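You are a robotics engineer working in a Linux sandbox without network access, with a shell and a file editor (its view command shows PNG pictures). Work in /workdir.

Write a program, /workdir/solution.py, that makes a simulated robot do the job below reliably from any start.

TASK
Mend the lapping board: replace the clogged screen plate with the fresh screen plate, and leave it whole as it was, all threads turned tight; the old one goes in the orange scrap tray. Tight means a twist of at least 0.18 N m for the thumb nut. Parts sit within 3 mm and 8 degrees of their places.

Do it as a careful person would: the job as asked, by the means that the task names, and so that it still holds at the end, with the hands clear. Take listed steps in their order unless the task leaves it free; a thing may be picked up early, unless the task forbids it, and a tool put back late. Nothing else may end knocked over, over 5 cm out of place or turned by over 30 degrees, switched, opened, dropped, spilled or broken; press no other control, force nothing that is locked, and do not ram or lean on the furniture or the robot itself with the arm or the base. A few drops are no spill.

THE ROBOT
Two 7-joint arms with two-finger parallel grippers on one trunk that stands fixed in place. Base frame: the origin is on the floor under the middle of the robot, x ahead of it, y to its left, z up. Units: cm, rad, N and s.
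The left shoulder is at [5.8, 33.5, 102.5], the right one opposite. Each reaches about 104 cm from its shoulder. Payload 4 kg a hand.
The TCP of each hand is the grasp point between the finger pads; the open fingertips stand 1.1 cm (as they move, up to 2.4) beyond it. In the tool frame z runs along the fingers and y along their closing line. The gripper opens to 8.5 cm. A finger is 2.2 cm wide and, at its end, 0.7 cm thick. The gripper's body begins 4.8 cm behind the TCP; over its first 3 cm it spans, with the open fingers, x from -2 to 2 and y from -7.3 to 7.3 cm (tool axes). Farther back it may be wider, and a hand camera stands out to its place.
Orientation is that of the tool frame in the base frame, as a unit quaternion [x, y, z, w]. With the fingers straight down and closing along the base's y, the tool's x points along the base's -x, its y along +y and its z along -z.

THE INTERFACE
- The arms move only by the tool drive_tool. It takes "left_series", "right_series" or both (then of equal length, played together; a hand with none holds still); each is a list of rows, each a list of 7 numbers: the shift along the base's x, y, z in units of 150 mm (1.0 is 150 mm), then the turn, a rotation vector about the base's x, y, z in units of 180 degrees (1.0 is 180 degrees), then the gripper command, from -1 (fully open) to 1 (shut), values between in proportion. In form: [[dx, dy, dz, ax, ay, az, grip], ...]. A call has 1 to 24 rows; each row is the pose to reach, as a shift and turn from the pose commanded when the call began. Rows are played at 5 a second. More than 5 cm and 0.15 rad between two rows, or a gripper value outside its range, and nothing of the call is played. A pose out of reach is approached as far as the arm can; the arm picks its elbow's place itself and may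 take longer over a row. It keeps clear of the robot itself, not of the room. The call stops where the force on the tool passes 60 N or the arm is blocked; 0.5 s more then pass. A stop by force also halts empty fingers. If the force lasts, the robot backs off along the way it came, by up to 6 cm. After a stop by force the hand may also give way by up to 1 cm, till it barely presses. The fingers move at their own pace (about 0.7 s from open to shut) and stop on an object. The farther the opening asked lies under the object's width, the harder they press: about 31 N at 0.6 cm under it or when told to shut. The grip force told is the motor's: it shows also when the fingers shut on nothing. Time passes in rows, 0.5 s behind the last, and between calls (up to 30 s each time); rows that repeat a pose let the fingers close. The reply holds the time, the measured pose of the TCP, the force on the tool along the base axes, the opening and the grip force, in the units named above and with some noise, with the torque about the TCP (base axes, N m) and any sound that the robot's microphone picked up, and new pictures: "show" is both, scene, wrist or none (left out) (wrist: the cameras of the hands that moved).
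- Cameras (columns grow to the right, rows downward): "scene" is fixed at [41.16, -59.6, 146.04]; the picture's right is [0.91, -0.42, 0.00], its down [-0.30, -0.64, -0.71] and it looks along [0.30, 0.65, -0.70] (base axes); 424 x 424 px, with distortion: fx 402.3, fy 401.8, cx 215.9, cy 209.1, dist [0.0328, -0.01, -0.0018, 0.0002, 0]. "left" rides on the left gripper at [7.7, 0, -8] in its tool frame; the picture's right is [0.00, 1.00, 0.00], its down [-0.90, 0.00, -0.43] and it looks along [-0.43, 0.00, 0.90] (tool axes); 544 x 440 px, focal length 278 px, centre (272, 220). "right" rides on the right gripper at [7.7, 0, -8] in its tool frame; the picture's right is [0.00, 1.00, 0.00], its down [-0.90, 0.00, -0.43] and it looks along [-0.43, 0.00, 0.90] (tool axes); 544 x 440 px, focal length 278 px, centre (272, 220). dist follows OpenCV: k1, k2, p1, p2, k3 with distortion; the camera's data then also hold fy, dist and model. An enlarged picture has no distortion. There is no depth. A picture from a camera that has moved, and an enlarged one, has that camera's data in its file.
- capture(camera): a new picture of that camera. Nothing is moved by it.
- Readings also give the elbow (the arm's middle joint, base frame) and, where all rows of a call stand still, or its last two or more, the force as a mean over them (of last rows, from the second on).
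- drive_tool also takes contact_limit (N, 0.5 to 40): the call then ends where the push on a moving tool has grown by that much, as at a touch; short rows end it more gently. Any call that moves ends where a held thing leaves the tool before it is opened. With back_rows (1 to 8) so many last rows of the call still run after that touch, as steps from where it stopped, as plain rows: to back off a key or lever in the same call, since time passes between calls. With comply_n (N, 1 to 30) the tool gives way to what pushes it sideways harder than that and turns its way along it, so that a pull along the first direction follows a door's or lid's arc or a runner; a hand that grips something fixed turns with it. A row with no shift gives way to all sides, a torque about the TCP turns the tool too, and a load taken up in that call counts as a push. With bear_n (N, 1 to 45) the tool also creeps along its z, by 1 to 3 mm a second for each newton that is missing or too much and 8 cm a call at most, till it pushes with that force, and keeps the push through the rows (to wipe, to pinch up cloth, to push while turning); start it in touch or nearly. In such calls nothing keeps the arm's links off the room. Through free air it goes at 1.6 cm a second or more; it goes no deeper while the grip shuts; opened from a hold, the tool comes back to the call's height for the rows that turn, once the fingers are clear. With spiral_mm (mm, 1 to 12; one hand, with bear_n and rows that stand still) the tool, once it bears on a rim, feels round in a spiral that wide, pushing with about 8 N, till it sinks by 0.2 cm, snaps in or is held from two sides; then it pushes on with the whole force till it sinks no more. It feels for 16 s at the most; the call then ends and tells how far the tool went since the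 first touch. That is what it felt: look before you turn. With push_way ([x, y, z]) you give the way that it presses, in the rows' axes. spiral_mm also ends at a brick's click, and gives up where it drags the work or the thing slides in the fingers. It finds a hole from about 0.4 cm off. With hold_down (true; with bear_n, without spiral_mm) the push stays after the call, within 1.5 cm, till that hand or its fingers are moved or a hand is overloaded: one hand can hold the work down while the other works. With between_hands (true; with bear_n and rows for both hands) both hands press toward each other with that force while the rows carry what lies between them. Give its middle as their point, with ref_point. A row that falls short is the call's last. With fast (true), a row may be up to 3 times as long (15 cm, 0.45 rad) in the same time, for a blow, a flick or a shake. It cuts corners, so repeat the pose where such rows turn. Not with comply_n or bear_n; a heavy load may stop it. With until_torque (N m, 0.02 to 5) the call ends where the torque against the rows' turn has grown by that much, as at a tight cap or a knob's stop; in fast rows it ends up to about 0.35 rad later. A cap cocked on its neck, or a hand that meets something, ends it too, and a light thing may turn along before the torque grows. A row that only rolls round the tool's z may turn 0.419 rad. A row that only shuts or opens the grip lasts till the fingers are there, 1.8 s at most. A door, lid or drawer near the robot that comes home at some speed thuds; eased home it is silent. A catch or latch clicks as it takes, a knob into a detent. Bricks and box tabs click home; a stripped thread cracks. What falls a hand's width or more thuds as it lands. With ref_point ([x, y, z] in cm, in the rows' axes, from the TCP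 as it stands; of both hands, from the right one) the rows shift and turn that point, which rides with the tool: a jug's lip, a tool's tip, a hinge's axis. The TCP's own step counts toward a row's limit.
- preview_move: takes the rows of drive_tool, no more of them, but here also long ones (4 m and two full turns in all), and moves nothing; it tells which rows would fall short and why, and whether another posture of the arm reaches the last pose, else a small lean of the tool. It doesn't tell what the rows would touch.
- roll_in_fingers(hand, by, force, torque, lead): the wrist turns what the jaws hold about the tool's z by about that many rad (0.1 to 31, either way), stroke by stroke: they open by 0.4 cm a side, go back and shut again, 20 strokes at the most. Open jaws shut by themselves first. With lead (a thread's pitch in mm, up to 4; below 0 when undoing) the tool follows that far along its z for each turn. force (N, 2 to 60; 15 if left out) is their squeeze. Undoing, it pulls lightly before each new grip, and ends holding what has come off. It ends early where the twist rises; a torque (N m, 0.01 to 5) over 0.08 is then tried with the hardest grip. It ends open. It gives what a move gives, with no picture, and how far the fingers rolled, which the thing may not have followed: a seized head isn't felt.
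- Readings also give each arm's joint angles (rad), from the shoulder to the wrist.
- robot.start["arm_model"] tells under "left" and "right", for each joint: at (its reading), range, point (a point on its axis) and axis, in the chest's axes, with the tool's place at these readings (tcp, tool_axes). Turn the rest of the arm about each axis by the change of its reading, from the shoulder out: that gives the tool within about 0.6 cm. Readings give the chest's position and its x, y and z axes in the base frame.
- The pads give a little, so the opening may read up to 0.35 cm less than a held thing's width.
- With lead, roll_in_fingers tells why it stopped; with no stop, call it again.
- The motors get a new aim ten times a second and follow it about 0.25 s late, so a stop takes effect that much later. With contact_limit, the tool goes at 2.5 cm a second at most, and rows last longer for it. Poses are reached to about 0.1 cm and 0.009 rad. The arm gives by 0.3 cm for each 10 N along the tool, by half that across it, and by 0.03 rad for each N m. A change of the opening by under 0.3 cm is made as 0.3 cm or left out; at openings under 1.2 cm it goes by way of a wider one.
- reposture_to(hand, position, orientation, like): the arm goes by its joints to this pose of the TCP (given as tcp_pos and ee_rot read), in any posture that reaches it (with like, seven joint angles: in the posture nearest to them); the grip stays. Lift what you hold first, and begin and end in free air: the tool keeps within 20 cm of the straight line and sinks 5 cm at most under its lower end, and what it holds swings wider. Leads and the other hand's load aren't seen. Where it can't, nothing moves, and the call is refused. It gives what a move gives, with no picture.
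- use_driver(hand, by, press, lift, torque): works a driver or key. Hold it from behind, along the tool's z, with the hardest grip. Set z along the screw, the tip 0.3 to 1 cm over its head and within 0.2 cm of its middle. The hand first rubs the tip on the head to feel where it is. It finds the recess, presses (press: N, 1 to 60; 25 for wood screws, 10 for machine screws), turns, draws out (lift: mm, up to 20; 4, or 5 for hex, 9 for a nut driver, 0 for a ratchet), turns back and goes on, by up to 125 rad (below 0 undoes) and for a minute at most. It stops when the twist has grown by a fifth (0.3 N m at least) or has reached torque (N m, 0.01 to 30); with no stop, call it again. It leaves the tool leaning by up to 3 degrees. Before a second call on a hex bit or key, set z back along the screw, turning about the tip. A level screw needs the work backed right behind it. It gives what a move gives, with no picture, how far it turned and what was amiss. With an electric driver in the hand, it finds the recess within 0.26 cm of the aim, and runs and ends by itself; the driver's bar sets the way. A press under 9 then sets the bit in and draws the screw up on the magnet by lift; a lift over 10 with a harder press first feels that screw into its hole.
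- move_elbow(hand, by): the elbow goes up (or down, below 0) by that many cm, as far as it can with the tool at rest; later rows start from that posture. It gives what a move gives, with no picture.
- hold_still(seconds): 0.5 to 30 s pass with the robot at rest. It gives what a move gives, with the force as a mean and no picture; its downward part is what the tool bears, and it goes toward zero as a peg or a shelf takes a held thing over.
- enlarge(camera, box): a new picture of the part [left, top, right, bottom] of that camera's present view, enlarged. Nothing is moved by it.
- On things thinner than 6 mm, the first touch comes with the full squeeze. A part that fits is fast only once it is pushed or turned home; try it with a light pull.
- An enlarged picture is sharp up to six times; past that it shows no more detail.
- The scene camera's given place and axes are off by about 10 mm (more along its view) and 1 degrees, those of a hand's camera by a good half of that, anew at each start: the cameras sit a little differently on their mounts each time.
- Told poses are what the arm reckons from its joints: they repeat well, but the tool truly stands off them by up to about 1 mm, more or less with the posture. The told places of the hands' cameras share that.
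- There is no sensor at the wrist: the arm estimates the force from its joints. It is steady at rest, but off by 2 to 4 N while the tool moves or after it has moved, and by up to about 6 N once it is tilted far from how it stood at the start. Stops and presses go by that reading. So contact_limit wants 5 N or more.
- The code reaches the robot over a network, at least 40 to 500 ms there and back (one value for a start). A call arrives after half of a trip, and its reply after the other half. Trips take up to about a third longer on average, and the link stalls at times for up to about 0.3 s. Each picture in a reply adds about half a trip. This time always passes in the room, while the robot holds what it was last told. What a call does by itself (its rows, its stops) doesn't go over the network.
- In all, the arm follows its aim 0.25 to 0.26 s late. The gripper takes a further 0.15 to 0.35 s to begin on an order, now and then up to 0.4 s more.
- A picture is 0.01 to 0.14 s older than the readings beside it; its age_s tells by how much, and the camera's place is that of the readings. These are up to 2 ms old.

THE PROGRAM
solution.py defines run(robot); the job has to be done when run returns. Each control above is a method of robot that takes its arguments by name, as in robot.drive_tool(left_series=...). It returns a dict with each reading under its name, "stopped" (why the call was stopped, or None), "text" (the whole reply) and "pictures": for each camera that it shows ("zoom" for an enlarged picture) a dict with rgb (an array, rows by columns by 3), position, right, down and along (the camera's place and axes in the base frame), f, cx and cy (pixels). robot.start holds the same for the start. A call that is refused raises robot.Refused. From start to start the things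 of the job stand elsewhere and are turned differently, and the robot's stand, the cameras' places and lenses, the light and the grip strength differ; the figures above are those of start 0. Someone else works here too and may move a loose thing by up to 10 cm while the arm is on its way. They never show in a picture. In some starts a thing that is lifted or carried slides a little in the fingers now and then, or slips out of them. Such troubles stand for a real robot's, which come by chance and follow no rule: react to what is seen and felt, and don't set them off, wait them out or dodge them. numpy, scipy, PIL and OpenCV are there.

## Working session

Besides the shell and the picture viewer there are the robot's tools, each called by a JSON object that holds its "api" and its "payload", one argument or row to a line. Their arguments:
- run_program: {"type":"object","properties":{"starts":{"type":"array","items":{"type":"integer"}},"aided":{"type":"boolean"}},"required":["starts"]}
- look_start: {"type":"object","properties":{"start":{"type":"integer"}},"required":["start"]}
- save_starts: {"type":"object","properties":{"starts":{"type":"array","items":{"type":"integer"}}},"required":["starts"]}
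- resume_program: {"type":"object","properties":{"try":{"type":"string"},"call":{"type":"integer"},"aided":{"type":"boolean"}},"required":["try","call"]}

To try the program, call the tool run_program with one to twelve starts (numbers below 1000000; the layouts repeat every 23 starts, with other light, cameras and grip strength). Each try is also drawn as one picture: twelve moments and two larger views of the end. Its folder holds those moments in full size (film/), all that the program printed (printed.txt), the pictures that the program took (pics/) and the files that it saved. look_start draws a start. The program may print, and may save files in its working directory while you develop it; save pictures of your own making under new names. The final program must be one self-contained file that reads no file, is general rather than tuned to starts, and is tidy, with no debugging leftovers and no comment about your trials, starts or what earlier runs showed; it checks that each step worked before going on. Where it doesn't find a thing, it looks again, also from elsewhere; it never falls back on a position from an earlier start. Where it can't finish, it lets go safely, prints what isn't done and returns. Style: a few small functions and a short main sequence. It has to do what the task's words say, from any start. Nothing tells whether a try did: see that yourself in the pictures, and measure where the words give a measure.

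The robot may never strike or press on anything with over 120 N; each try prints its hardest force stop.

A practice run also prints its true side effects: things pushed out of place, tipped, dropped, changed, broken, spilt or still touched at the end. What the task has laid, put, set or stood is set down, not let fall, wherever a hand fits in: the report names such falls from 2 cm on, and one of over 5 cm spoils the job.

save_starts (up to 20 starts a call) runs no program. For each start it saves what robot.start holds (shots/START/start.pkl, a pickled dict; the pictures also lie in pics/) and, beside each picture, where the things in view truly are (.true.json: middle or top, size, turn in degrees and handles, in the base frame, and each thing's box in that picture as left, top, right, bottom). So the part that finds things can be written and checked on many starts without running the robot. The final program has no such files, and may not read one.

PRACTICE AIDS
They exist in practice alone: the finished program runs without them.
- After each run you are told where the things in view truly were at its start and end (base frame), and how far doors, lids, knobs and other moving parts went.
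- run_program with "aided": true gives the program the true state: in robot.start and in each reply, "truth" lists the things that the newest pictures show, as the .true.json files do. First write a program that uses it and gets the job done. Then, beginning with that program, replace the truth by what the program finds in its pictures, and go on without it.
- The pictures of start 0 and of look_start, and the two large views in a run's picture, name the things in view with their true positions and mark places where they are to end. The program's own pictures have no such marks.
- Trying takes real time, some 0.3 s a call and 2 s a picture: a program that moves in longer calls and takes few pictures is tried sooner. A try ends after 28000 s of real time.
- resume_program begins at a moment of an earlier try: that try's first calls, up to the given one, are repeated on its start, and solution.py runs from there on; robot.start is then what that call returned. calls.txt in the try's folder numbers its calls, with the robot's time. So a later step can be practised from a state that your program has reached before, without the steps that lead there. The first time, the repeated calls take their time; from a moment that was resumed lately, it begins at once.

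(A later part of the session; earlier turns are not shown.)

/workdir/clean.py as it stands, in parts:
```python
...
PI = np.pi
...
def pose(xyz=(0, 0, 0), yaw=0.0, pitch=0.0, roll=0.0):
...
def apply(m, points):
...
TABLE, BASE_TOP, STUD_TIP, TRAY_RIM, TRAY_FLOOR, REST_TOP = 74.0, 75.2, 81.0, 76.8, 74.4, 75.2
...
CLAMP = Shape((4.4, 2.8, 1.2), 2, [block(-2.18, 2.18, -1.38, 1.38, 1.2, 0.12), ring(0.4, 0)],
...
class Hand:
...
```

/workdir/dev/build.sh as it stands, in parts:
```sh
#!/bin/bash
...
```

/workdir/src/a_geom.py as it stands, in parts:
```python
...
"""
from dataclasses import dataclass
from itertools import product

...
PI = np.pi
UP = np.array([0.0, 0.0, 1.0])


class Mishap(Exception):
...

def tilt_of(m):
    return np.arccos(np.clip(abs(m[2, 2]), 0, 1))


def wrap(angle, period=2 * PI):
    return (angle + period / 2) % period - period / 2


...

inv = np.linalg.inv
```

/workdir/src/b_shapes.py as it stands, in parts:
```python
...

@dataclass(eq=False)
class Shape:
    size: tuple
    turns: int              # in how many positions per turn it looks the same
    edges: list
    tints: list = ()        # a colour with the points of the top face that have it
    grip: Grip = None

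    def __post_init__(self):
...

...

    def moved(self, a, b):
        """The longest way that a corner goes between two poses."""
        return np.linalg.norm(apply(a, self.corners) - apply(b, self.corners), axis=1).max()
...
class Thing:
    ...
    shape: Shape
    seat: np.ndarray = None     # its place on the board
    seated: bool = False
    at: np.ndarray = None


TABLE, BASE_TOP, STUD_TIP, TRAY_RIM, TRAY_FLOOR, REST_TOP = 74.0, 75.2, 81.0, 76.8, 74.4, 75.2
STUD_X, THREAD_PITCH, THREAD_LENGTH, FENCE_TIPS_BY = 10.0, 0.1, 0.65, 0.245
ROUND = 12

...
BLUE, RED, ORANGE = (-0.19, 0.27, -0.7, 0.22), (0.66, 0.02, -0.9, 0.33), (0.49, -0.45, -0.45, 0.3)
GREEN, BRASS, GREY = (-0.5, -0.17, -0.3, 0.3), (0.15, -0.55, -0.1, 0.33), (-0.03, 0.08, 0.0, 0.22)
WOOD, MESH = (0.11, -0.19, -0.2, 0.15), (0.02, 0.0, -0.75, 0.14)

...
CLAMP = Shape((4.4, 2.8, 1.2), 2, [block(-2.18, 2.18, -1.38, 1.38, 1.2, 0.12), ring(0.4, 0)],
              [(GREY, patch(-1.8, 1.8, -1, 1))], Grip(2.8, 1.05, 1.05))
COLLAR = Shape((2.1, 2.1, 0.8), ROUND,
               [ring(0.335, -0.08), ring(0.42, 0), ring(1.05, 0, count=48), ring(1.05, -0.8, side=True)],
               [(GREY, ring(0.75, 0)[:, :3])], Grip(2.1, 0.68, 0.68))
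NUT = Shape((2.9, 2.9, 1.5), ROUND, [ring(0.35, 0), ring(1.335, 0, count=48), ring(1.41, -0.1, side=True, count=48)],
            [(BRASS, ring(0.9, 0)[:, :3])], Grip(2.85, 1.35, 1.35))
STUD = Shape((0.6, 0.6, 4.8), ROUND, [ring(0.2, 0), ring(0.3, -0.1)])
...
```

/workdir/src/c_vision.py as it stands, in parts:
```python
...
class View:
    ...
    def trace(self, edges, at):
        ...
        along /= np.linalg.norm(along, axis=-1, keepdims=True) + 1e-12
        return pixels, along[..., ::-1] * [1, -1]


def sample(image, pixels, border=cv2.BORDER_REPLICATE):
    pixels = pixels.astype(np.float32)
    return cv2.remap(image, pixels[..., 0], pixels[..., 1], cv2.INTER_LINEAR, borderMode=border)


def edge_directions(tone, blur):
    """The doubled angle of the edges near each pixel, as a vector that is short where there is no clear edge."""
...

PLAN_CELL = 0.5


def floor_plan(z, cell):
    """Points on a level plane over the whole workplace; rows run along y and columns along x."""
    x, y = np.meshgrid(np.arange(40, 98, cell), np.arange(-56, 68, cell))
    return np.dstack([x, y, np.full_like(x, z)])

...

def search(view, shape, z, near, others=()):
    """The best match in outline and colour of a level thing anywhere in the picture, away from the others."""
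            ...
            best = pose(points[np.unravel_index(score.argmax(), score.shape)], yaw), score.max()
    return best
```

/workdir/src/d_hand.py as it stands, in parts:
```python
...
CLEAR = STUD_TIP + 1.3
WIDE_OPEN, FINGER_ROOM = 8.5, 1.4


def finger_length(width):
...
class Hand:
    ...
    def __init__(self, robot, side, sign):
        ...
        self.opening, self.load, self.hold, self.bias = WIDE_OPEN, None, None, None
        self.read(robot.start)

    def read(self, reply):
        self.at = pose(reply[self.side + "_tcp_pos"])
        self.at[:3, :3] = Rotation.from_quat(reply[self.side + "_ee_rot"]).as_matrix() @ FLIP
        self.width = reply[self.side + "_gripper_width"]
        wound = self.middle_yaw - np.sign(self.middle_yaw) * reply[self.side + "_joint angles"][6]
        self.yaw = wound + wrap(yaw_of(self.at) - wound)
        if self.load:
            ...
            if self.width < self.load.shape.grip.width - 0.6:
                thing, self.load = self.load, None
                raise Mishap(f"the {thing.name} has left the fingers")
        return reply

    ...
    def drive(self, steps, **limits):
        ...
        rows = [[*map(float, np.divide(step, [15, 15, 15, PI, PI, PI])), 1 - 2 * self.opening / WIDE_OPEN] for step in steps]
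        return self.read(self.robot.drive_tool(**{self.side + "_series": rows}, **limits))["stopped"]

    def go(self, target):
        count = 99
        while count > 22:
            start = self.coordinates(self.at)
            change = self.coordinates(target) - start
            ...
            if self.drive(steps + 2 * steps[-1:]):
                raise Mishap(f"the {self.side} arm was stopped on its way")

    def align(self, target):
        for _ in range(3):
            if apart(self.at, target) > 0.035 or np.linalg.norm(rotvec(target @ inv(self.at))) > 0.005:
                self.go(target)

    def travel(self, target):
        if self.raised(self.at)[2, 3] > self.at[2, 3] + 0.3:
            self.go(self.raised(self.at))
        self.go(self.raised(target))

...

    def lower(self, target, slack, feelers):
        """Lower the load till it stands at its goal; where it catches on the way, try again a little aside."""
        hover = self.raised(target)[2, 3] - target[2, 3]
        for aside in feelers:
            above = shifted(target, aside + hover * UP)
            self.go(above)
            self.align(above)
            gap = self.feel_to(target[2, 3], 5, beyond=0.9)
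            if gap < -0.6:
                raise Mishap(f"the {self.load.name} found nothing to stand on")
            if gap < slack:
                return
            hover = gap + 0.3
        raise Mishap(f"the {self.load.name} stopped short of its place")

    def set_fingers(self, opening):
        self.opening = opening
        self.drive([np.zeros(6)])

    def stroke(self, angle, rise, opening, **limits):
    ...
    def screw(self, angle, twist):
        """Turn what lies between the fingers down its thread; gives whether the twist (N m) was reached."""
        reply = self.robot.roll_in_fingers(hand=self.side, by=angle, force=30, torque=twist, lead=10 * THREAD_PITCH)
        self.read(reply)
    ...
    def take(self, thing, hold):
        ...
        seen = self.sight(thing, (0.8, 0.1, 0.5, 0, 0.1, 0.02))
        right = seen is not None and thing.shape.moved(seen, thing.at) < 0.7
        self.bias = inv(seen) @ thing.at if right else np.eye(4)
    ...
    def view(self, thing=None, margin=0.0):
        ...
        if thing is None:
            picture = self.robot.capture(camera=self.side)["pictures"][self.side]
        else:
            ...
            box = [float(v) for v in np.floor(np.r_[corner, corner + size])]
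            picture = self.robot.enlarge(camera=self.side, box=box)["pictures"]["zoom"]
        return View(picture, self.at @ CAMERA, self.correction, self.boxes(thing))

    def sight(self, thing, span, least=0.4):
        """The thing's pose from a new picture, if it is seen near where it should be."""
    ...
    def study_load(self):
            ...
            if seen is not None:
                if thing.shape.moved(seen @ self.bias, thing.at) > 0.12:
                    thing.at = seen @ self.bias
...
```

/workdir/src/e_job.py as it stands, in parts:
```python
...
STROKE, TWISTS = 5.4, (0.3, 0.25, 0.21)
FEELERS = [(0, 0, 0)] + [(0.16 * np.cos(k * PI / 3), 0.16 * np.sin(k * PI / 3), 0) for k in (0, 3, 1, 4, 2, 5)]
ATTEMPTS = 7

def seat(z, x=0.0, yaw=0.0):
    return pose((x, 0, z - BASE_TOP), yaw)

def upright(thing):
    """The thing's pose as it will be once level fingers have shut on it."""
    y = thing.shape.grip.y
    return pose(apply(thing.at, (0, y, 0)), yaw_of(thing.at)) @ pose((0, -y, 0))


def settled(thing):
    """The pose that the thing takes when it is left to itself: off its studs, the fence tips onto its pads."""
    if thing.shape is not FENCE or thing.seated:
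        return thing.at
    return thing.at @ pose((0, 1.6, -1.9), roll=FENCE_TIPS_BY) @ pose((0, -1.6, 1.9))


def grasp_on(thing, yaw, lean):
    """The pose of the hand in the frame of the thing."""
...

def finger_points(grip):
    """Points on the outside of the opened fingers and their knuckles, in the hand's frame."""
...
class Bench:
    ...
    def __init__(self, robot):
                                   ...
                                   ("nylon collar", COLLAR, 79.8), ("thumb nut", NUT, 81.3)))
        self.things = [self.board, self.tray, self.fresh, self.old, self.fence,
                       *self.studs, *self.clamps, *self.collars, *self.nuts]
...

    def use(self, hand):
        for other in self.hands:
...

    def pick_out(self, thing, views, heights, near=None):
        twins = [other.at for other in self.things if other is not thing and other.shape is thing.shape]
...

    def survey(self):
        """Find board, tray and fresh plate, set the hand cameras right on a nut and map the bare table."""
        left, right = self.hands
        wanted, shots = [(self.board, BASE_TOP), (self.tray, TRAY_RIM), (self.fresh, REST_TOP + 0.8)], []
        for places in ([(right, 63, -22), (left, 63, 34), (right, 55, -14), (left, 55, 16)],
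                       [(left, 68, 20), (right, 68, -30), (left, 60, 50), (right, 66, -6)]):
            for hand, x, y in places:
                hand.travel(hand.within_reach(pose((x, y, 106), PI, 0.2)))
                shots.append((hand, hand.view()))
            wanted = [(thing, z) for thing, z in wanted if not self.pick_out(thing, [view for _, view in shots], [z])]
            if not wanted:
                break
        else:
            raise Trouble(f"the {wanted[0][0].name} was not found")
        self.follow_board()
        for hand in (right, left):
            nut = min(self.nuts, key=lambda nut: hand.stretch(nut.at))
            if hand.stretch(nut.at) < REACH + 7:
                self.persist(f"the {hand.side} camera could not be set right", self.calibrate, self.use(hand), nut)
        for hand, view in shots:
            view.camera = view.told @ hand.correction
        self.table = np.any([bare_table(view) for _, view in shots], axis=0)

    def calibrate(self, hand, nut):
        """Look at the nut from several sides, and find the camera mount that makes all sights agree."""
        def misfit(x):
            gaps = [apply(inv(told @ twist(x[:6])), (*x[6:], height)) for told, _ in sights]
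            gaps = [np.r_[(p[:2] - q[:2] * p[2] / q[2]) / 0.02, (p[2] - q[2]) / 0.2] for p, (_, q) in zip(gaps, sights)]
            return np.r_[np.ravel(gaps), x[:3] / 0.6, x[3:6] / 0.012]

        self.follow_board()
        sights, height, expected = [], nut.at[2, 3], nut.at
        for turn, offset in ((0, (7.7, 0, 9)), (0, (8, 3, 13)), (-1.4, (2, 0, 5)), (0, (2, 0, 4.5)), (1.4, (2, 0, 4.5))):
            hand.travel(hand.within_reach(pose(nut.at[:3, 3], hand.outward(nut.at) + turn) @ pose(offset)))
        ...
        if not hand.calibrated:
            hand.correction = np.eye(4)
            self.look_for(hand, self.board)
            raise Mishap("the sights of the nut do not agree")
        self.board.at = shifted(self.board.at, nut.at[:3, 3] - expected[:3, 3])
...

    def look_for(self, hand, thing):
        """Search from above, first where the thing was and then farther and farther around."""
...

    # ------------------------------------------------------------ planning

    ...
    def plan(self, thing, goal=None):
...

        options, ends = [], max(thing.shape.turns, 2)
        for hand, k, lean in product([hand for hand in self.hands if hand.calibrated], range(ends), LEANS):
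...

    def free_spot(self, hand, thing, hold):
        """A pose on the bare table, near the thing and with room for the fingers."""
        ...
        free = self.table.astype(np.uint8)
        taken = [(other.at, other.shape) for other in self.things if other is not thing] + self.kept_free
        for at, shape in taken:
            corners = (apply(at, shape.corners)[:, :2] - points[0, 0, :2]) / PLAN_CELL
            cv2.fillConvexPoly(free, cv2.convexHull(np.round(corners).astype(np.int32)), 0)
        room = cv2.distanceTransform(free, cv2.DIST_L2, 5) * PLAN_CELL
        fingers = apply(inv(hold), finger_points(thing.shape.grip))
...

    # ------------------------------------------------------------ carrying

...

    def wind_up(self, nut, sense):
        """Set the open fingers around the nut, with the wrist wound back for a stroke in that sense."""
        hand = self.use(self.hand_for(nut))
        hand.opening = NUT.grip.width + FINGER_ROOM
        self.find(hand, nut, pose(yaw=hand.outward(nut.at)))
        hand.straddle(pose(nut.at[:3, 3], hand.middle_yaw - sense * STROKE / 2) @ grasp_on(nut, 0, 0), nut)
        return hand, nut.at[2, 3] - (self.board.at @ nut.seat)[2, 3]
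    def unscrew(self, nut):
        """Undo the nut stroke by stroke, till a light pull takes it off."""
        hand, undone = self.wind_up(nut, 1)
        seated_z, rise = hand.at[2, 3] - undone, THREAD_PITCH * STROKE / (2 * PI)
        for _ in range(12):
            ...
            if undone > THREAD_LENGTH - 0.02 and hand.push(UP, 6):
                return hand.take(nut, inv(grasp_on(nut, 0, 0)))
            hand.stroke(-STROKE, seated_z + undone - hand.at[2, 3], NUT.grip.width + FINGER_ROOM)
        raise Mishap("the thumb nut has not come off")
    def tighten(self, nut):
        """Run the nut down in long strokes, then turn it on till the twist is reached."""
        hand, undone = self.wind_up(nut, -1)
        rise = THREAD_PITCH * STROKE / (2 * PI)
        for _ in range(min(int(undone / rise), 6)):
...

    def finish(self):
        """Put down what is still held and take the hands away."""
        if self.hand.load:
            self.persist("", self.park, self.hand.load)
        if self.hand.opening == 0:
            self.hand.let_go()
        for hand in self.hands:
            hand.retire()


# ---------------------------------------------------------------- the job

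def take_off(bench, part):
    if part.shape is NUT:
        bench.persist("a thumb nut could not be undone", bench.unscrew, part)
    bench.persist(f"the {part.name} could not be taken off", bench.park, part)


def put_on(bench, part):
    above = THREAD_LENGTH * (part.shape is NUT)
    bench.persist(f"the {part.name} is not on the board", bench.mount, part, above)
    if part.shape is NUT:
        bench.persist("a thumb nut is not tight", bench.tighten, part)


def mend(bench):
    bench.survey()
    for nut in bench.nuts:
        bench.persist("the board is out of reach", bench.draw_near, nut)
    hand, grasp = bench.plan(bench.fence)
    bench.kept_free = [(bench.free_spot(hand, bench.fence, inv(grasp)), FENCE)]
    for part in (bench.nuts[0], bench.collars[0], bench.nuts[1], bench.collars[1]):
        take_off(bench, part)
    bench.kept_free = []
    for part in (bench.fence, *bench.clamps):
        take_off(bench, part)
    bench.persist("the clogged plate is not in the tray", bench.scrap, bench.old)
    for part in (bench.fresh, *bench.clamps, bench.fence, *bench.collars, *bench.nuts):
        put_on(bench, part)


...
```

```bash
cd /workdir && cp -r src src_017 && cat dev/ed.py && PYTHONPATH=dev python3 - <<'E'
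from ed import F
with F('src/c_vision.py') as r:
    r('''PLAN_CELL = 0.5


def floor_plan(z, cell):
    """Points on a level plane over the whole workplace; rows run along y and columns along x."""
    x, y = np.meshgrid(np.arange(40, 98, cell), np.arange(-56, 68, cell))
''','''PLAN_CELL, WORKPLACE = 0.5, ((40, -56), (98, 68))


def floor_plan(z, cell, area=WORKPLACE):
    """Points on a level plane between two corners; rows run along y and columns along x."""
    x, y = np.meshgrid(*(np.arange(low, high, cell) for low, high in zip(*area)))
''')
    r.between('def search(','    return best','''def search(view, shape, z, area=WORKPLACE):
    """The best few matches in outline and colour of a level thing at this height, each with its score."""
    cell = max(0.12, shape.size[0] / 80)
    points = floor_plan(z, cell, area)
    tone, seen = from_above(view, points)
    edges = shape.edges[shape.edges[:, 2] == 0]
    directions = edge_directions(tone, 1.0) * seen[..., None]
    colours = [likeness(tone, colour) * seen for colour, _ in shape.tints]
    best, yaws = np.zeros(seen.shape), np.zeros(seen.shape)
    for yaw in np.arange(0, 2 * PI / shape.turns, 3.5 * cell / shape.size[0]):
        def mean_under(layer, local, weights=1.0):
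            return cv2.filter2D(layer, -1, stamp(apply(pose(yaw=yaw), local), cell, weights), borderType=cv2.BORDER_CONSTANT)

        angle = 2 * (np.arctan2(edges[:, 4], edges[:, 3]) + yaw)
        score = -(mean_under(directions[..., 0], edges[:, :3], np.cos(angle))
                  + mean_under(directions[..., 1], edges[:, :3], np.sin(angle)))
        for colour, (_, local) in zip(colours, shape.tints):
            score *= np.sqrt(mean_under(colour, local).clip(0))
        best, yaws = np.maximum(best, score), np.where(score > best, yaw, yaws)
    matches = []
    for _ in range(5):
        peak = np.unravel_index(best.argmax(), best.shape)
        matches.append((best[peak], pose(points[peak], yaws[peak])))
        best[np.linalg.norm(points - points[peak], axis=-1) < shape.size[1]] = 0
''')
E
tail -32 src/c_vision.py
```

```text
class F:
    def __init__(self,p): self.p='/workdir/'+p; self.s=open(self.p).read()
    def __enter__(self): return self
    def __exit__(self,t,*a):
        if t is None: open(self.p,'w').write(self.s)
    def __call__(self,a,b):
        assert self.s.count(a)==1,(a,self.s.count(a)); self.s=self.s.replace(a,b)
    def between(self,a,b,new):
        i=self.s.index(a); j=self.s.index(b,i) if b else len(self.s); self.s=self.s[:i]+new+self.s[j:]
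    cells = np.round(points[:, :2] / cell).astype(int)
    half = np.abs(cells).max()
    picture = np.zeros((2 * half + 1, 2 * half + 1), np.float32)
    np.add.at(picture, (cells[:, 1] + half, cells[:, 0] + half), weights / len(cells))
    return picture


def search(view, shape, z, area=WORKPLACE):
    """The best few matches in outline and colour of a level thing at this height, each with its score."""
    cell = max(0.12, shape.size[0] / 80)
    points = floor_plan(z, cell, area)
    tone, seen = from_above(view, points)
    edges = shape.edges[shape.edges[:, 2] == 0]
    directions = edge_directions(tone, 1.0) * seen[..., None]
    colours = [likeness(tone, colour) * seen for colour, _ in shape.tints]
    best, yaws = np.zeros(seen.shape), np.zeros(seen.shape)
    for yaw in np.arange(0, 2 * PI / shape.turns, 3.5 * cell / shape.size[0]):
        def mean_under(layer, local, weights=1.0):
            return cv2.filter2D(layer, -1, stamp(apply(pose(yaw=yaw), local), cell, weights), borderType=cv2.BORDER_CONSTANT)

        angle = 2 * (np.arctan2(edges[:, 4], edges[:, 3]) + yaw)
        score = -(mean_under(directions[..., 0], edges[:, :3], np.cos(angle))
                  + mean_under(directions[..., 1], edges[:, :3], np.sin(angle)))
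        for colour, (_, local) in zip(colours, shape.tints):
            score *= np.sqrt(mean_under(colour, local).clip(0))
        best, yaws = np.maximum(best, score), np.where(score > best, yaw, yaws)
    matches = []
    for _ in range(5):
        peak = np.unravel_index(best.argmax(), best.shape)
        matches.append((best[peak], pose(points[peak], yaws[peak])))
        best[np.linalg.norm(points - points[peak], axis=-1) < shape.size[1]] = 0
    return best
```

```bash
cd /workdir && sed -i '$ s/return best/return matches/' src/c_vision.py && cat > dev/srch.py <<'E'
exec(open('/workdir/dev/lib.py').read())
import re,os,collections,sys,random,time
random.seed(1)
N={'thumb nut':NUT,'nylon collar':COLLAR,'screen clamp':CLAMP}
for s in N.values(): s.tints=()
cases=[]
for run in sorted(glob.glob('/workdir/runs/01[47]_*')):
    fs=[]
    for f in sorted(glob.glob(run+'/fit*.pkl')):
        d=pickle.load(open(f,'rb'))
        if d['focal']<330 and d['camera'][2,3]>94: fs.append((os.path.basename(run),int(f[-7:-4])))
    cases+=fs
print(len(cases))
R=collections.defaultdict(list)
random.shuffle(cases)
for run,n in cases:
    v,_,d=loadfit(run,n)
    for name,s in N.items():
        if len(R[name])>=40: continue
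        T=[np.array(x['centre'])+[0,0,s.size[2]/2] for x in things(d['truth'] or [],name)]
        for c in T:
            if c[2]>76: continue
            pts=c+np.array([[x,y,0] for x in(-1,1) for y in (-1,1)])*s.size[0]/2
            if not(v.inside(v.project(pts)).all() and v.clear(pts).all()): continue
            t0=time.time()
            m=search(v,s,TABLE+s.size[2]+0.5,(c[:2]-14,c[:2]+14))
            rank=next((i for i,(sc,at) in enumerate(m) if np.linalg.norm(at[:2,3]-c[:2])<1),9)
            false=[sc for sc,at in m if all(np.linalg.norm(v.project(at[:3,3])-v.project(k))>14 for k in T)]
            R[name].append((rank,round(m[rank][0],2) if rank<9 else 0,round(max(false),2),run[4:],n,round(time.time()-t0,1)))
for k,v in R.items():
    print(k,len(v),'ranks',collections.Counter(x[0] for x in v),'true',np.percentile([x[1] for x in v],[0,10,50,100]),'false',np.percentile([x[2] for x in v],[0,50,90,100]))
    for x in sorted(v,key=lambda x:x[1])[:5]: print('   ',*x)
E
python3 dev/srch.py
```

```text
22
thumb nut 6 ranks Counter({0: 5, 1: 1}) true [0.62  0.655 0.73  0.79 ] false [0.32  0.39  0.625 0.63 ]
    1 0.62 0.63 start85 81 0.1
    0 0.69 0.62 start85 79 0.1
    0 0.73 0.42 start88 49 0.1
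    0 0.73 0.32 start86 55 0.1
    0 0.74 0.32 start79 59 0.1
nylon collar 5 ranks Counter({0: 4, 9: 1}) true [0.    0.288 0.75  0.79 ] false [0.26  0.5   0.546 0.55 ]
    9 0 0.54 start85 37 0.1
    0 0.72 0.36 start85 55 0.1
    0 0.75 0.26 start73 55 0.1
    0 0.77 0.5 start85 81 0.1
    0 0.79 0.55 start85 79 0.1
screen clamp 1 ranks Counter({0: 1}) true [0.73 0.73 0.73 0.73] false [0.46 0.46 0.46 0.46]
    0 0.73 0.46 start88 49 0.4
```

```bash
cd /workdir && sed -i "s/d\['focal'\]<330 and d\['camera'\]\[2,3\]>94/d['focal']<420 and d['camera'][2,3]>90/" dev/srch.py && python3 dev/srch.py
```

```text
379
thumb nut 40 ranks Counter({0: 35, 1: 3, 9: 2}) true [0.    0.708 0.77  0.82 ] false [0.17  0.615 0.75  0.8  ]
    9 0 0.18 start86 59 0.1
    9 0 0.17 start88 59 0.1
    0 0.57 0.39 start1 32 0.1
    0 0.69 0.26 start75 88 0.1
    1 0.71 0.76 start75 26 0.1
nylon collar 41 ranks Counter({0: 29, 1: 11, 9: 1}) true [0.   0.68 0.72 0.79] false [0.22 0.44 0.48 0.54]
    9 0 0.22 start88 59 0.1
    1 0.65 0.44 start84 36 0.1
    1 0.66 0.43 start84 76 0.1
    1 0.67 0.46 start75 31 0.1
    0 0.68 0.42 start75 76 0.1
screen clamp 16 ranks Counter({0: 15, 9: 1}) true [0.    0.575 0.68  0.78 ] false [0.21  0.445 0.52  0.54 ]
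    9 0 0.21 start75 56 0.4
    0 0.55 0.39 start0 45 0.4
    0 0.6 0.5 start86 56 0.4
    0 0.63 0.45 start0 44 0.4
    0 0.64 0.54 start86 58 0.4
```

```bash
cd /workdir && PYTHONPATH=dev python3 - <<'E'
from ed import F
with F('src/a_geom.py') as r:
    r('from dataclasses import dataclass\n','from contextlib import suppress\nfrom dataclasses import dataclass\n')
    r('inv = np.linalg.inv\n\n','')
    r('UP = np.array([0.0, 0.0, 1.0])\n','UP = np.array([0.0, 0.0, 1.0])\ninv, norm = np.linalg.inv, np.linalg.norm\n')
    r.between('def tilt_of','def wrap','''def angle_between(a, b):
    return np.arccos(np.clip((np.sum(a[:3, :3] * b[:3, :3]) - 1) / 2, -1, 1))


''')
with F('src/b_shapes.py') as r:
    r.between('\n    def moved','\n\n@dataclass(eq=False)\nclass Thing','')
    r('''    at: np.ndarray = None
''','''    at: np.ndarray = None
    lost: bool = False
    balked: tuple = ()          # poses of the hand at which a grasp has failed

    def covers(self, other):
        """Whether its place on the board lies over that of the other part."""
        return self.seat[2, 3] > other.seat[2, 3] and self.seat[0, 3] * other.seat[0, 3] >= 0
''')
    r('''    tints: list = ()        # a colour with the points of the top face that have it
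    grip: Grip = None
''','''    tints: list = ()        # a colour with the points of the top face that have it; shiny parts have none
    grip: Grip = None
''')
    r('''GREEN, BRASS, GREY = (-0.5, -0.17, -0.3, 0.3), (0.15, -0.55, -0.1, 0.33), (-0.03, 0.08, 0.0, 0.22)
WOOD, MESH = (0.11,''','''GREEN, WOOD, MESH = (-0.5, -0.17, -0.3, 0.3), (0.11,''')
    r(''',
              [(GREY, patch(-1.8, 1.8, -1, 1))], Grip(2.8, 1.05, 1.05))''',''', grip=Grip(2.8, 1.05, 1.05))''')
    r('[(GREY, ring(0.75, 0)[:, :3])], Grip(','grip=Grip(')
    r('[(BRASS, ring(0.9, 0)[:, :3])], Grip(','grip=Grip(')
with F('src/c_vision.py') as r:
    r('''        return pixels, along[..., ::-1] * [1, -1]
''','''        return pixels, along[..., ::-1] * [1, -1]

    def gap(self, edges, a, b):
        """How far apart two poses of a thing look, across the lines of sight."""
        edges = self.shown(edges, a)
        points = edges[self.inside(self.trace(edges, a)[0]), :3]
        p, q = (apply(inv(self.camera) @ at, points) for at in (a, b))
        return np.median(norm(np.cross(p, q), axis=1) / norm(p, axis=1))
''')
with F('src/d_hand.py') as r:
    r('''WIDE_OPEN, FINGER_ROOM = 8.5, 1.4
''','''WIDE_OPEN, FINGER_ROOM = 8.5, 1.4
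USUAL_POSTURE = [-0.5, 0.5, -1.0, 1.5, 0.4, 1.4, 2.5]
''')
    r('''        self.read(robot.start)

''','''        self.last_view = None
        self.read(robot.start)

    def order(self, control, **arguments):
        try:
            return getattr(self.robot, control)(**arguments)
        except self.robot.Refused as refusal:
            raise Mishap(f"{control} was refused ({refusal})") from refusal

''')
    r('''        self.width = reply[self.side + "_gripper_width"]
        wound = self.middle_yaw - np.sign(self.middle_yaw) * reply[self.side + "_joint angles"][6]
''','''        self.width, self.joints = reply[self.side + "_gripper_width"], reply[self.side + "_joint angles"]
        wound = self.middle_yaw - np.sign(self.middle_yaw) * self.joints[6]
''')
    r('''                thing, self.load = self.load, None
''','''                thing, self.load = self.load, None
                thing.lost = True
''')
    r('self.read(self.robot.drive_tool(**{','self.read(self.order("drive_tool", **{')
    r('''        count = 99
        while count > 22:
''','''        for _ in range(6):
''')
    r('''                raise Mishap(f"the {self.side} arm was stopped on its way")
''','''                raise Mishap(f"the {self.side} arm was stopped on its way")
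            if count <= 22 and norm((target - self.at)[:3, 3]) < 1 and angle_between(target, self.at) < 0.3:
                return
        raise Mishap(f"the {self.side} arm falls short")

    def unfold(self):
        """With its shoulder turned over, the arm can't reach across; bring it into the usual posture."""
        if self.joints[1] < 0:
            place = [*map(float, self.at[:2, 3]), 108.0]
            self.read(self.order("reposture_to", hand=self.side, position=place, orientation=[0, 1, 0, 0], like=USUAL_POSTURE))
''')
    r('np.linalg.norm(rotvec(target @ inv(self.at))) > 0.005','angle_between(target, self.at) > 0.005')
    r.between('    def lower(','    def set_fingers','''    def lower(self, target, slack, feelers):
        """Lower the load till it stands at its goal; where it catches on the way, feel around for a way on."""
        hover, tries, caught = self.raised(target)[2, 3] - target[2, 3], list(feelers), 0.0
        while tries:
            aside = tries.pop(0)
            above = shifted(target, aside + hover * UP)
            self.go(above)
            self.align(above)
            gap = self.feel_to(target[2, 3], 5, beyond=0.9)
            if gap < -0.6:
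                raise Mishap(f"the {self.load.name} found nothing to stand on")
            if gap < slack:
                return
            if gap < caught - 0.8:
                tries = list(aside + 0.7 * feelers[1:7])
            hover, caught = gap + 0.3, gap
        raise Mishap(f"the {self.load.name} stopped short of its place")

''')
    r('self.robot.roll_in_fingers(hand','self.order("roll_in_fingers", hand')
    r('thing.shape.moved(seen, thing.at) < 0.7','self.last_view.gap(thing.shape.edges, thing.at, seen) < 0.45')
    r('self.robot.capture(camera','self.order("capture", camera')
    r('self.robot.enlarge(camera','self.order("enlarge", camera')
    r('''        return View(picture, self.at @ CAMERA, self.correction, self.boxes(thing))
''','''        self.last_view = View(picture, self.at @ CAMERA, self.correction, self.boxes(thing))
        return self.last_view
''')
    r('least=0.4','least=0.45')
    r('thing.shape.moved(seen @ self.bias, thing.at) > 0.12','self.last_view.gap(thing.shape.edges, thing.at, seen @ self.bias) > 0.1')

with F('src/e_job.py') as r:
    r.between('FEELERS =','def seat','''FEELERS = np.array([(0, 0, 0)] + [(radius * np.cos(k * PI / 6), radius * np.sin(k * PI / 6), 0) for radius, turns in
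                                  ((0.16, (0, 6, 2, 8, 4, 10)), (0.3, (1, 7, 3, 9, 5, 11, 0, 6, 2, 8, 4, 10))) for k in turns])
ATTEMPTS = 8


''')
    r.between('def upright','def finger_points','''def upright(thing):
    """The thing's pose as it will be once the fingers have shut on it, which takes out its roll."""
    y = thing.shape.grip.y
    return pose(apply(thing.at, (0, y, 0)), yaw_of(thing.at), -np.arcsin(thing.at[2, 0])) @ pose((0, -y, 0))


def grasp_on(thing, yaw=0.0, lean=0.0, shift=0.0):
    """The pose of the hand in the frame of the thing."""
    grip, corner = thing.shape.grip, 1.1 * abs(np.sin(lean))
    depth = min(grip.depth, min(grip.deepest, apply(thing.at, (0, grip.y, 0))[2] - TABLE - 0.12) - corner)
    return pose((0, grip.y, 0), yaw) @ pose((shift - grip.shift, 0, -depth), pitch=lean) @ pose(finger_length(grip.width) * UP)


''')
    r.between('        self.things = [self.board','    def use(','''        self.stack = [self.fresh, *self.clamps, self.fence, self.collars[0], self.nuts[0], self.collars[1], self.nuts[1]]
        self.things = [self.board, self.tray, self.old, *self.studs, *self.stack]
        self.table, self.kept_free, self.retries = None, [], 0

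    def persist(self, failure, step, *arguments):
        """Do a step; after a mishap, find again what has got lost and try anew."""
        for self.retries in range(ATTEMPTS):
            try:
                if self.hand.opening == 0 and not self.hand.load:
                    self.hand.let_go()
                for thing in self.things:
                    if thing.lost:
                        self.look_for(thing)
                return step(*arguments)
            except Mishap as mishap:
                print(f"Trying again: {mishap}.")
        raise Trouble(failure)

    def hand_for(self, at):
        """The hand that is at work with a load, or else the nearer one."""
        return min(self.hands, key=lambda hand: (not hand.load, not hand.calibrated, hand.stretch(at)))

''')
    r.between('    def pick_out(','    def calibrate(','''    def survey(self):
        """Find board, tray and fresh plate; gives the pictures with the hands that took them."""
        left, right = self.hands
        heights, shots = {self.board: BASE_TOP, self.tray: TRAY_RIM, self.fresh: REST_TOP + 0.8}, []
        for places in ([(right, 63, -22), (left, 63, 34), (right, 55, -14), (left, 55, 16)],
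                       [(left, 68, 20), (right, 68, -30), (left, 60, 50), (right, 66, -6)]):
            for hand, x, y in places:
                hand.travel(hand.within_reach(pose((x, y, 106), PI, 0.2)))
                shots.append((hand, hand.view()))
            for thing, z in heights.items():
                matches = ranked(match for _, view in shots for match in search(view, thing.shape, z))
                thing.at = matches[0] if matches else None
            unseen = [thing.name for thing in heights if thing.at is None]
            if not unseen:
                self.follow_board()
                return shots
        raise Trouble(f"the {unseen[0]} was not found")

    def prepare(self):
        """Survey the table, set the hand cameras right on a nut and map where the table is bare."""
        for hand in self.hands:
            with suppress(Mishap):
                hand.unfold()
        shots = self.persist("the table could not be looked over", self.survey)
        for hand in reversed(self.hands):
            nut = min(self.nuts, key=lambda nut: hand.stretch(nut.at))
            if hand.stretch(nut.at) < REACH + 7:
                self.persist(f"the {hand.side} camera could not be set right", self.calibrate, hand, nut)
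        for hand, view in shots:
            view.camera = view.told @ hand.correction
        self.table = np.any([bare_table(view) for _, view in shots], axis=0)

''')
    r('''        self.follow_board()
        sights, height''','''        self.use(hand)
        self.follow_board()
        sights, height''')
    r('''            hand.correction = np.eye(4)
            self.look_for(hand, self.board)
''','''            hand.correction, self.board.lost = np.eye(4), True
''')
    r.between('    def look_for(','    # ------------------------------------------------------------ planning','''    def approach(self, hand, thing, like=None, aside=0.0):
        """Bring the camera over the thing, with the hand turned like the given pose.

        Over the board and the tray the hand stands crosswise, so that a long load hides little of them.
        """
        offset = pose((1, aside, 13) if thing.shape.long else (7, aside, 6.5))
        if thing.shape in (BOARD, TRAY):
            offset, lean = pose((5, aside, 15)), hand.coordinates(hand.at)[4]
            likes = [pose(thing.at[:3, 3], yaw_of(thing.at) + turn, lean) for turn in (-PI / 2, PI / 2)]
            like = min(likes, key=lambda like: hand.effort(like @ offset))
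        elif like is None:
            like = pose(yaw=hand.outward(thing.at), pitch=np.clip((hand.stretch(thing.at) - REACH) / 25, 0, 0.6))
        hand.travel(hand.within_reach(shifted(like, (thing.at - like)[:3, 3]) @ offset))

    def find(self, hand, thing, like=None):
        """Measure the thing from close by; each new attempt looks from another place."""
        self.approach(hand, thing, like, (0, 2, -2)[self.retries % 3])
        if thing.seated:
            self.see(hand, self.board)
        self.see(hand, thing)

    def see(self, hand, thing):
        shape = thing.shape
        span = (0.6 if thing.seated else 1.2,) * 2 + (0.7 * (shape is NUT and thing.seated), 0, 0)
        at = hand.sight(thing, span + (0.08 if shape.long else 0.25,))
        if at is None:
            (self.board if shape is STUD else thing).lost = True
            raise Mishap(f"the {thing.name} was not where it was expected")
        thing.at = at
        if thing is self.board:
            self.follow_board()

    def guesses(self, view, thing, middle, radius):
        """Poses around that point at which the picture may show the thing, rather than another part."""
        shape, rivals = thing.shape, []
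        heights, reach = [thing.at[2, 3]], radius + shape.size[0] / 2 + 0.5
        if shape.grip:
            heights = [TABLE + shape.size[2] + 0.5, BASE_TOP + thing.seat[2, 3]]
            rivals = [other.at for other in (self.old, *self.stack) if other is not thing and not other.lost
                      and other.shape.long == shape.long and not (other.seated and thing.covers(other))]
        area = middle[:2, 3] - reach, middle[:2, 3] + reach
        for at in ranked(match for z in heights for match in search(view, shape, z, area)):
            pixel = view.project(at[:3, 3])
            if apart(at, middle) < radius and all(norm(view.project(rival[:3, 3]) - pixel) > 12 for rival in rivals):
                rivals.append(at)
                yield at

    def confirm(self, hand, thing, guess):
        """The thing's pose near the guess, if two close looks from different places agree on it."""
        shape, sighting = thing.shape, Thing(thing.name, thing.shape, at=guess)
        height, tilt = 2.2 * bool(shape.grip), 0.25 * bool(shape.grip and shape.long)
        for aside, span in ((0, (1.6, 1.6, height, tilt, tilt, 0.2)), (5, (0.35, 0.35, 0, 0, 0, 0.03))):
            if sighting.at is not None:
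                self.approach(hand, sighting, aside=aside)
                sighting.at = hand.sight(sighting, span)
        return sighting.at

    def look_around(self, thing, middle, radius):
        """Search for the thing from above that point; gives whether it was found."""
        hand = self.use(self.hand_for(middle))
        hand.travel(hand.within_reach(pose((middle[0, 3] - 4, middle[1, 3], 104 if thing.shape.long else 95), PI, 0.2)))
        for guess in self.guesses(hand.view(), thing, middle, radius):
            at = self.confirm(hand, thing, guess)
            if at is not None:
                thing.at, thing.lost = at, False
                if thing.shape.grip:
                    x, y, z = (at - self.board.at @ thing.seat)[:3, 3]
                    thing.seated = np.hypot(x, y) < 0.5 and -0.5 < z < 0.35 + THREAD_LENGTH * (thing.shape is NUT)
                self.follow_board()
                return True
        return False

    def look_for(self, thing):
        """Search where the thing was, and then farther and farther around."""
        for x, y in ((0, 0), (-8, 3), (8, -3), (0, -18), (0, 18), (-14, -18), (-14, 18), (14, -18), (14, 18)):
            if self.look_around(thing, shifted(thing.at, (x, y, 0)), 18):
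                return
        thing.lost = False
        raise Trouble(f"the {thing.name} is nowhere to be seen")

    def stray_part(self):
        """A part that should lie hidden under the nuts but is found on the table, if there is one."""
        for part in (self.clamps[0], self.collars[0], self.clamps[1], self.collars[1]):
            if self.look_around(part, part.at, 11) and not part.seated:
                return part
        return None

''')
    r.between('        options, ends = [], max','    def free_spot','''        options, ends = [], 24 if thing.shape.turns == ROUND else 2
        goals = [] if goal is None else thing.shape.alike(goal)
        for hand, k, lean, shift in product([hand for hand in self.hands if hand.calibrated], range(ends), LEANS, (0, 0.5, -0.5)):
            grasp = grasp_on(thing, 2 * PI * k / ends, lean, shift)
            at = upright(thing) @ grasp
            cost = hand.strain(hover(at)) + 3 * abs(lean) + (lean < 0) + 2 * abs(shift) + 0.5 * (hand is not self.hand)
            options.append((cost, hand, grasp, at))
        best = 100, None
        for cost, hand, grasp, at in sorted(options, key=lambda option: option[0]):
            if cost < best[0]:
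                cost += min((hand.strain(hover(alike @ grasp)) for alike in goals), default=0) + 2 * self.crowding(thing, at)
                cost += sum(3 * np.exp(-4 * angle_between(at, other) ** 2) for other in thing.balked if apart(at, other) < 3)
                best = min(best, (cost, (hand, grasp)), key=lambda option: option[0])
        if best[1] is None:
            raise Trouble(f"the {thing.name} is out of reach")
        return best[1]

''')
    r('''        taken = [(other.at, other.shape) for other in self.things if other is not thing] + self.kept_free
        for at, shape in taken:
            corners = (apply(at, shape.corners)[:, :2] - points[0, 0, :2]) / PLAN_CELL
            cv2.fillConvexPoly(free, cv2.convexHull(np.round(corners).astype(np.int32)), 0)
''','''        taken = [other for other in self.things if other is not thing] + [spot for spot in self.kept_free if spot.name != thing.name]
        for other in taken:
            corners = (apply(other.at, other.shape.corners)[:, :2] - points[0, 0, :2]) / PLAN_CELL
            cv2.fillConvexPoly(free, cv2.convexHull(np.round(corners).astype(np.int32)), 0)
''')
    r.between('    # ------------------------------------------------------------ carrying','    def wind_up(','''    def keep_room_for(self, thing):
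        hand, grasp = self.plan(thing)
        self.kept_free.append(Thing(thing.name, thing.shape, at=self.free_spot(hand, thing, inv(grasp))))

    # ------------------------------------------------------------ carrying

    def grasp(self, thing, goal):
        hand, grasp = self.plan(thing, goal)
        self.use(hand).opening = thing.shape.grip.width + FINGER_ROOM
        thing.balked += (upright(thing) @ grasp,)
        self.find(hand, thing, upright(thing) @ grasp)
        target = upright(thing) @ grasp
        hand.straddle(target, thing)
        hand.set_fingers(0)
        if not hand.take(thing, shifted(inv(grasp), (inv(hand.at) @ target)[:3, 3] * (1, 0, 1))):
            hand.let_go()
            raise Mishap(f"the {thing.name} lies amiss in the fingers")

    def fetch(self, thing, goal=None):
        """Have the thing in a hand, lifted clear."""
        if thing.shape is NUT and thing.seated:
            self.unscrew(thing)
        elif self.hand.load is not thing:
            self.grasp(thing, goal)
        hand, start = self.hand, self.hand.at[2, 3]
        if hand.feel_to(hand.raised(hand.at)[2, 3], 10) < -0.3:
            hand.feel_to(start, 5, beyond=0.3)
            hand.let_go()
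            raise Mishap(f"the {thing.name} would not come up")
        thing.balked = ()
        return hand

    def set_down(self, hand, goal, slack, feelers=FEELERS[:1], nudge=None):
        """Lower the load to its goal and let go once it stands there."""
        thing = hand.load
        hand.travel(hand.pose_for(goal))
        hand.study_load()
        hand.lower(hand.pose_for(goal), slack, feelers @ goal[:3, :3].T)
        if nudge is not None:
            hand.push(nudge, 5)
        hand.let_go()
        thing.at = pose((*thing.at[:2, 3], goal[2, 3]), yaw_of(thing.at))

    def park(self, thing):
        """Lay the thing on the table."""
        hand = self.fetch(thing)
        spot = self.free_spot(hand, thing, hand.hold)
        self.kept_free.append(Thing("a spot that may be taken", thing.shape, at=spot))
        self.set_down(hand, spot, 0.5)
        self.kept_free.pop()
        if thing.shape is FENCE:
            thing.at = thing.at @ FENCE_TIPS
        self.find(hand, thing, hand.at)

    def in_tray(self, plate):
        local = apply(inv(self.tray.at) @ plate.at, plate.shape.corners)
        return np.all(np.abs(local[:, :2]) < TRAY.high[:2]) and np.all(local[:, 2] < -0.5)

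    def scrap(self, plate):
        """Lay the plate in the tray if it is not there yet, and see that it is."""
        def floor():
            return self.tray.at @ pose((TRAY_FLOOR + plate.shape.size[2] - TRAY_RIM) * UP)

        if self.hand.load or not self.in_tray(plate):
            hand = self.fetch(plate, floor())
            self.find(hand, self.tray)
            self.set_down(hand, floor(), 0.9)
        hand = self.use(self.hand_for(plate.at))
        self.find(hand, self.tray)
        self.see(hand, plate)
        if not self.in_tray(plate):
            raise Mishap(f"the {plate.name} is not in the tray")

    def bed_is_ready(self, hand, part):
        """See that the parts on which this one comes to lie are still in their places."""
        below = [other for other in self.stack if part.covers(other)]
        for other in below:
            if not any(upper.covers(other) for upper in below) and hand.sight(other, (0.4, 0.4, 0, 0, 0, 0.03)) is None:
                self.park(part)
                other.lost, other.seated = True, False
                return False
        return True

    def mount(self, part):
        """Put the part over its stud or studs; a nut is set on the tip."""
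        if self.hand.load and self.retries % 3 == 2:
            self.park(part)
        hand = self.fetch(part, self.board.at @ part.seat)
        if part.shape.long:
            self.find(hand, self.board)
        else:
            stud = self.studs[int(part.seat[0, 3] > 0)]
            self.find(hand, stud, hand.pose_for(self.board.at @ part.seat))
            self.board.at = shifted(self.board.at, (stud.at - self.board.at @ stud.seat)[:3, 3])
        if not self.bed_is_ready(hand, part):
            return
        above, slack = (THREAD_LENGTH, 0.3) if part.shape is NUT else (0.0, 0.6)
        # The rail of the fence just fits between the clamps, so they are set as far apart as their holes allow.
        outward = 0.2 * np.sign(part.seat[0, 3]) * self.board.at[:3, 0] if part.shape is CLAMP else None
        self.set_down(hand, shifted(self.board.at @ part.seat, above * UP), slack, FEELERS, outward)
        part.seated = True
        self.find(hand, part, hand.at)
        goal = self.board.at @ part.seat
        turned = part.shape.turns != ROUND and abs(wrap(yaw_of(part.at) - yaw_of(goal), PI)) > 0.04
        if apart(part.at, goal) > 0.25 or turned:
            raise Mishap(f"the {part.name} does not sit true")

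    # ------------------------------------------------------------ the nuts

    def draw_near(self):
        """Draw the board a little toward the robot, by a nut, if an upright hand can't work on that nut."""
        def excess(nut):
            return self.hand_for(nut.at).stretch(shifted(self.board.at @ nut.seat, 4 * UP)) - REACH + 0.4

        for _ in range(5):
            nut = max((nut for nut in self.nuts if nut.seated), key=excess)
            if excess(nut) < 0:
                return
            hand = self.use(self.hand_for(nut.at))
            toward = -self.board.at[:3, 1] * np.sign(self.board.at[0, 1])
            like = pose(yaw=np.arctan2(toward[1], toward[0]), pitch=0.2)
            hand.opening = NUT.grip.width + FINGER_ROOM
            self.find(hand, nut, like)
            hand.straddle(pose(nut.at[:3, 3]) @ like @ pose((finger_length(NUT.grip.width) - 1.1) * UP), nut)
            hand.set_fingers(0)
            hand.push(toward * np.clip(1.2 * excess(nut) + 0.8, 0.8, 4.5), 35)
            hand.let_go()
            self.look_for(self.board)
        raise Trouble("the board can't be brought within reach")

''')
    r('self.use(self.hand_for(nut))\n        hand.opening','self.use(self.hand_for(nut.at))\n        hand.opening')
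    r('''        self.find(hand, nut, pose(yaw=hand.outward(nut.at)))
        hand.straddle''','''        self.find(hand, nut)
        hand.straddle''')
    r('@ grasp_on(nut, 0, 0), nut)','@ grasp_on(nut), nut)')
    r('''        hand, undone = self.wind_up(nut, 1)
''','''        self.draw_near()
        hand, undone = self.wind_up(nut, 1)
''')
    r('''                return hand.take(nut, inv(grasp_on(nut, 0, 0)))
''','''                hand.take(nut, inv(grasp_on(nut)))
                return
''')
    r('''        hand, undone = self.wind_up(nut, -1)
''','''        if not nut.seated:
            return
        hand, undone = self.wind_up(nut, -1)
''')
    r('self.find(hand, nut, pose(yaw=hand.outward(nut.at)))','self.find(hand, nut)')
    r.between('    def finish(',None,'''    def finish(self):
        """Put down what is still held and take the hands away."""
        if self.hand.load:
            with suppress(Trouble):
                self.persist("", self.park, self.hand.load)
        for hand in (self.hand, *self.hands):
            with suppress(Mishap):
                if hand.load:
                    hand.feel_to(TABLE, 5)
                if hand.opening == 0:
                    hand.let_go()
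                hand.retire()


# ---------------------------------------------------------------- the job

def uncover(bench, part):
    """Take off whatever lies over the place of this part, and lay it on the table."""
    for other in reversed(bench.stack):
        if other.seated and other.covers(part):
            bench.persist(f"a {other.name} could not be taken off", bench.park, other)


def put_on(bench, part):
    uncover(bench, part)
    bench.persist(f"a {part.name} is not on the board", bench.mount, part)
    if part.shape is NUT:
        bench.persist("a thumb nut is not tight", bench.tighten, part)


def build_up(bench):
    """Put on the lowest part that is missing, till none is."""
    for _ in range(3 * len(bench.stack)):
        missing = [part for part in bench.stack if not part.seated]
        part = missing[0] if missing else bench.persist("the work could not be looked over", bench.stray_part)
        if part is None:
            return
        put_on(bench, part)
    raise Trouble("the parts do not stay on the board")


def mend(bench):
    bench.prepare()
    bench.persist("the board is out of reach", bench.draw_near)
    bench.keep_room_for(bench.fence)
    uncover(bench, bench.old)
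    bench.persist("the clogged plate is not in the tray", bench.scrap, bench.old)
    build_up(bench)
    bench.persist("the clogged plate has not stayed in the tray", bench.scrap, bench.old)


def run(robot):
    bench = Bench(robot)
    try:
        mend(bench)
        print("The board is mended.")
    except Trouble as trouble:
        print(f"Not finished: {trouble}.")
    bench.finish()
''')
    r('''ATTEMPTS = 8
''','''FENCE_TIPS = pose((0, 1.6, -1.9), roll=0.245) @ pose((0, -1.6, 1.9))       # off its studs, it tips onto its pads
ATTEMPTS = 8
''')
with F('src/b_shapes.py') as r:
    r('STUD_X, THREAD_PITCH, THREAD_LENGTH, FENCE_TIPS_BY = 10.0, 0.1, 0.65, 0.245','STUD_X, THREAD_PITCH, THREAD_LENGTH = 10.0, 0.1, 0.65')
with F('src/c_vision.py') as r:
    r('''    return matches''','''    return [match for match in matches if match[0] > (0.12 if shape.tints else 0.45)]


def ranked(matches):
    return [at for _, at in sorted(matches, key=lambda match: -match[0])]''')
E
sed -i 's/np\.linalg\.norm(/norm(/g' src/*.py; dev/build.sh; grep -n "norm" src/a_geom.py
```

```text
1151 clean.py
17:inv, norm = np.linalg.inv, np.linalg.norm
73:    return norm(a[:2, 3] - b[:2, 3])
```

```bash
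cd /workdir && PYTHONPATH=dev python3 - <<'E'
from ed import F
with F('dev/wrap.py') as r:
    r.between('_search = search','def _trace','''_search = search
def search(view, shape, z, area=WORKPLACE):
    t0 = time.process_time(); found = _search(view, shape, z, area); _S['n'] += 1
    name = next(k for k, v in globals().items() if v is shape)
    print(f"  search{_S['n']} {name} z={z:.1f}", [(round(float(s), 2), _r(at[:2, 3], 1)) for s, at in found], f"{time.process_time()-t0:.1f}s")
    ok, jpg = cv2.imencode('.png', view.rgb)
    pickle.dump(dict(png=jpg, told=view.told, camera=view.camera, focal=view.focal, centre=view.centre, boxes=view.boxes, name=name, z=z, area=area, at=found[0][1] if found else None, score=found[0][0] if found else 0, truth=_S['truth']), open(f"search{_S['n']:03d}.pkl", 'wb'))
    return found
''')
    r("'look_for', 'draw_near')","'look_for', 'draw_near', 'stray_part')")
    r("kept=[k[0] for k in self.kept_free]","kept=[(k.name, k.at) for k in self.kept_free[:1]]")
    r("[(k, FENCE) for k in state['kept']]","[Thing(n, FENCE, at=k) for n, k in state['kept']]")
    r("    return _read(self, reply)\n","""    _S.setdefault('J' + self.side, []).append(reply[self.side + '_joint angles'])
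    return _read(self, reply)
""")
    r("    print('END')","""    for side in ('left', 'right'): print('joints', side, _r(np.min(_S['J' + side], 0)), _r(np.max(_S['J' + side], 0)))
    print('END', f'cpu {time.process_time():.0f}')""")
    r("_free_spot = Bench","""_plan = Bench.plan
def plan(self, thing, goal=None):
    t0 = time.process_time(); r = _plan(self, thing, goal); print('  plan', thing.name, r[0].side, _p(r[1]), f"{time.process_time()-t0:.1f}s"); return r
Bench.plan = plan
_free_spot = Bench""")
E
cat > dev/x4.py <<'E'

def mend(bench):
    for h in bench.hands:
        print('NOTE joints', h.side, h.joints)
        try: h.unfold()
        except Mishap as m: print('NOTE', m)
        print('NOTE joints', h.side, h.joints, _p(h.at))
    bench.prepare()
    bench.persist("the board is out of reach", bench.draw_near)
    bench.keep_room_for(bench.fence)
    bench.plan(bench.collars[0], bench.collars[1].at)
    bench.persist("x", bench.stray_part)
E
dev/build.sh dev dev/x4.py
```

```text
1151 clean.py
```

{"api": "run_program", "payload": {
  "starts": [71],
  "aided": true
}}

```text
start 71: the program ran to its end; ended at 144 s after 63 calls; force stops 0; side effects: none; picture: runs/018_start71/film.png
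truly, at the start (base frame, cm): lapping board middle [72.3, 12.7, 77.5], turned -108.0 degrees; fresh screen plate middle [78.9, 38.9, 75.6], turned -18.0 degrees; guide fence middle [72.3, 12.7, 78.0], turned -108.0 degrees; screen clamp middle [75.4, 22.2, 77.6], turned -108.0 degrees; nylon collar middle [75.4, 22.2, 79.4], turned -108.0 degrees; screen clamp middle [69.1, 3.2, 77.6], turned -108.0 degrees; nylon collar middle [69.1, 3.2, 79.4], turned -108.0 degrees; thumb nut middle [75.4, 22.2, 80.5], turned -108.0 degrees; thumb nut middle [69.1, 3.2, 80.5], turned -108.0 degrees; clogged screen plate middle [72.3, 12.7, 76.6], turned -108.0 degrees; orange scrap tray top [69.5, -15.0, 74.4], turned -90.0 degrees; scrap tray middle [69.5, -15.0, 75.4], turned -90.0 degrees; wax band pattern middle [64.9, -33.7, 76.3], turned -90.0 degrees; wax signet pattern middle [69.5, -33.7, 76.4], turned -90.0 degrees; wax band pattern middle [64.9, -37.9, 76.3], turned -90.0 degrees; wax signet pattern middle [69.5, -37.9, 76.4], turned -90.0 degrees
truly, at the end (base frame, cm): lapping board middle [72.1, 12.8, 77.5], turned -108.0 degrees; fresh screen plate middle [78.9, 38.9, 75.6], turned -18.0 degrees; guide fence middle [72.1, 12.8, 78.0], turned -108.0 degrees; screen clamp middle [75.1, 22.3, 77.6], turned -108.0 degrees; nylon collar middle [75.1, 22.3, 79.4], turned -108.0 degrees; screen clamp middle [69.1, 3.3, 77.6], turned -108.0 degrees; nylon collar middle [69.1, 3.3, 79.4], turned -108.0 degrees; thumb nut middle [75.1, 22.3, 80.5], turned -108.0 degrees; thumb nut middle [69.1, 3.3, 80.5], turned -108.0 degrees; clogged screen plate middle [72.1, 12.8, 76.6], turned -108.0 degrees; orange scrap tray top [69.5, -15.0, 74.4], turned -90.0 degrees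; wax band pattern middle [64.9, -42.1, 76.3], turned -90.0 degrees; wax band pattern middle [64.9, -37.9, 76.3], turned -90.0 degrees; wax band pattern middle [64.9, -33.7, 76.3], turned -90.0 degrees; wax signet pattern middle [69.5, -42.1, 76.4], turned -90.0 degrees; wax signet pattern middle [69.5, -37.9, 76.4], turned -90.0 degrees
```

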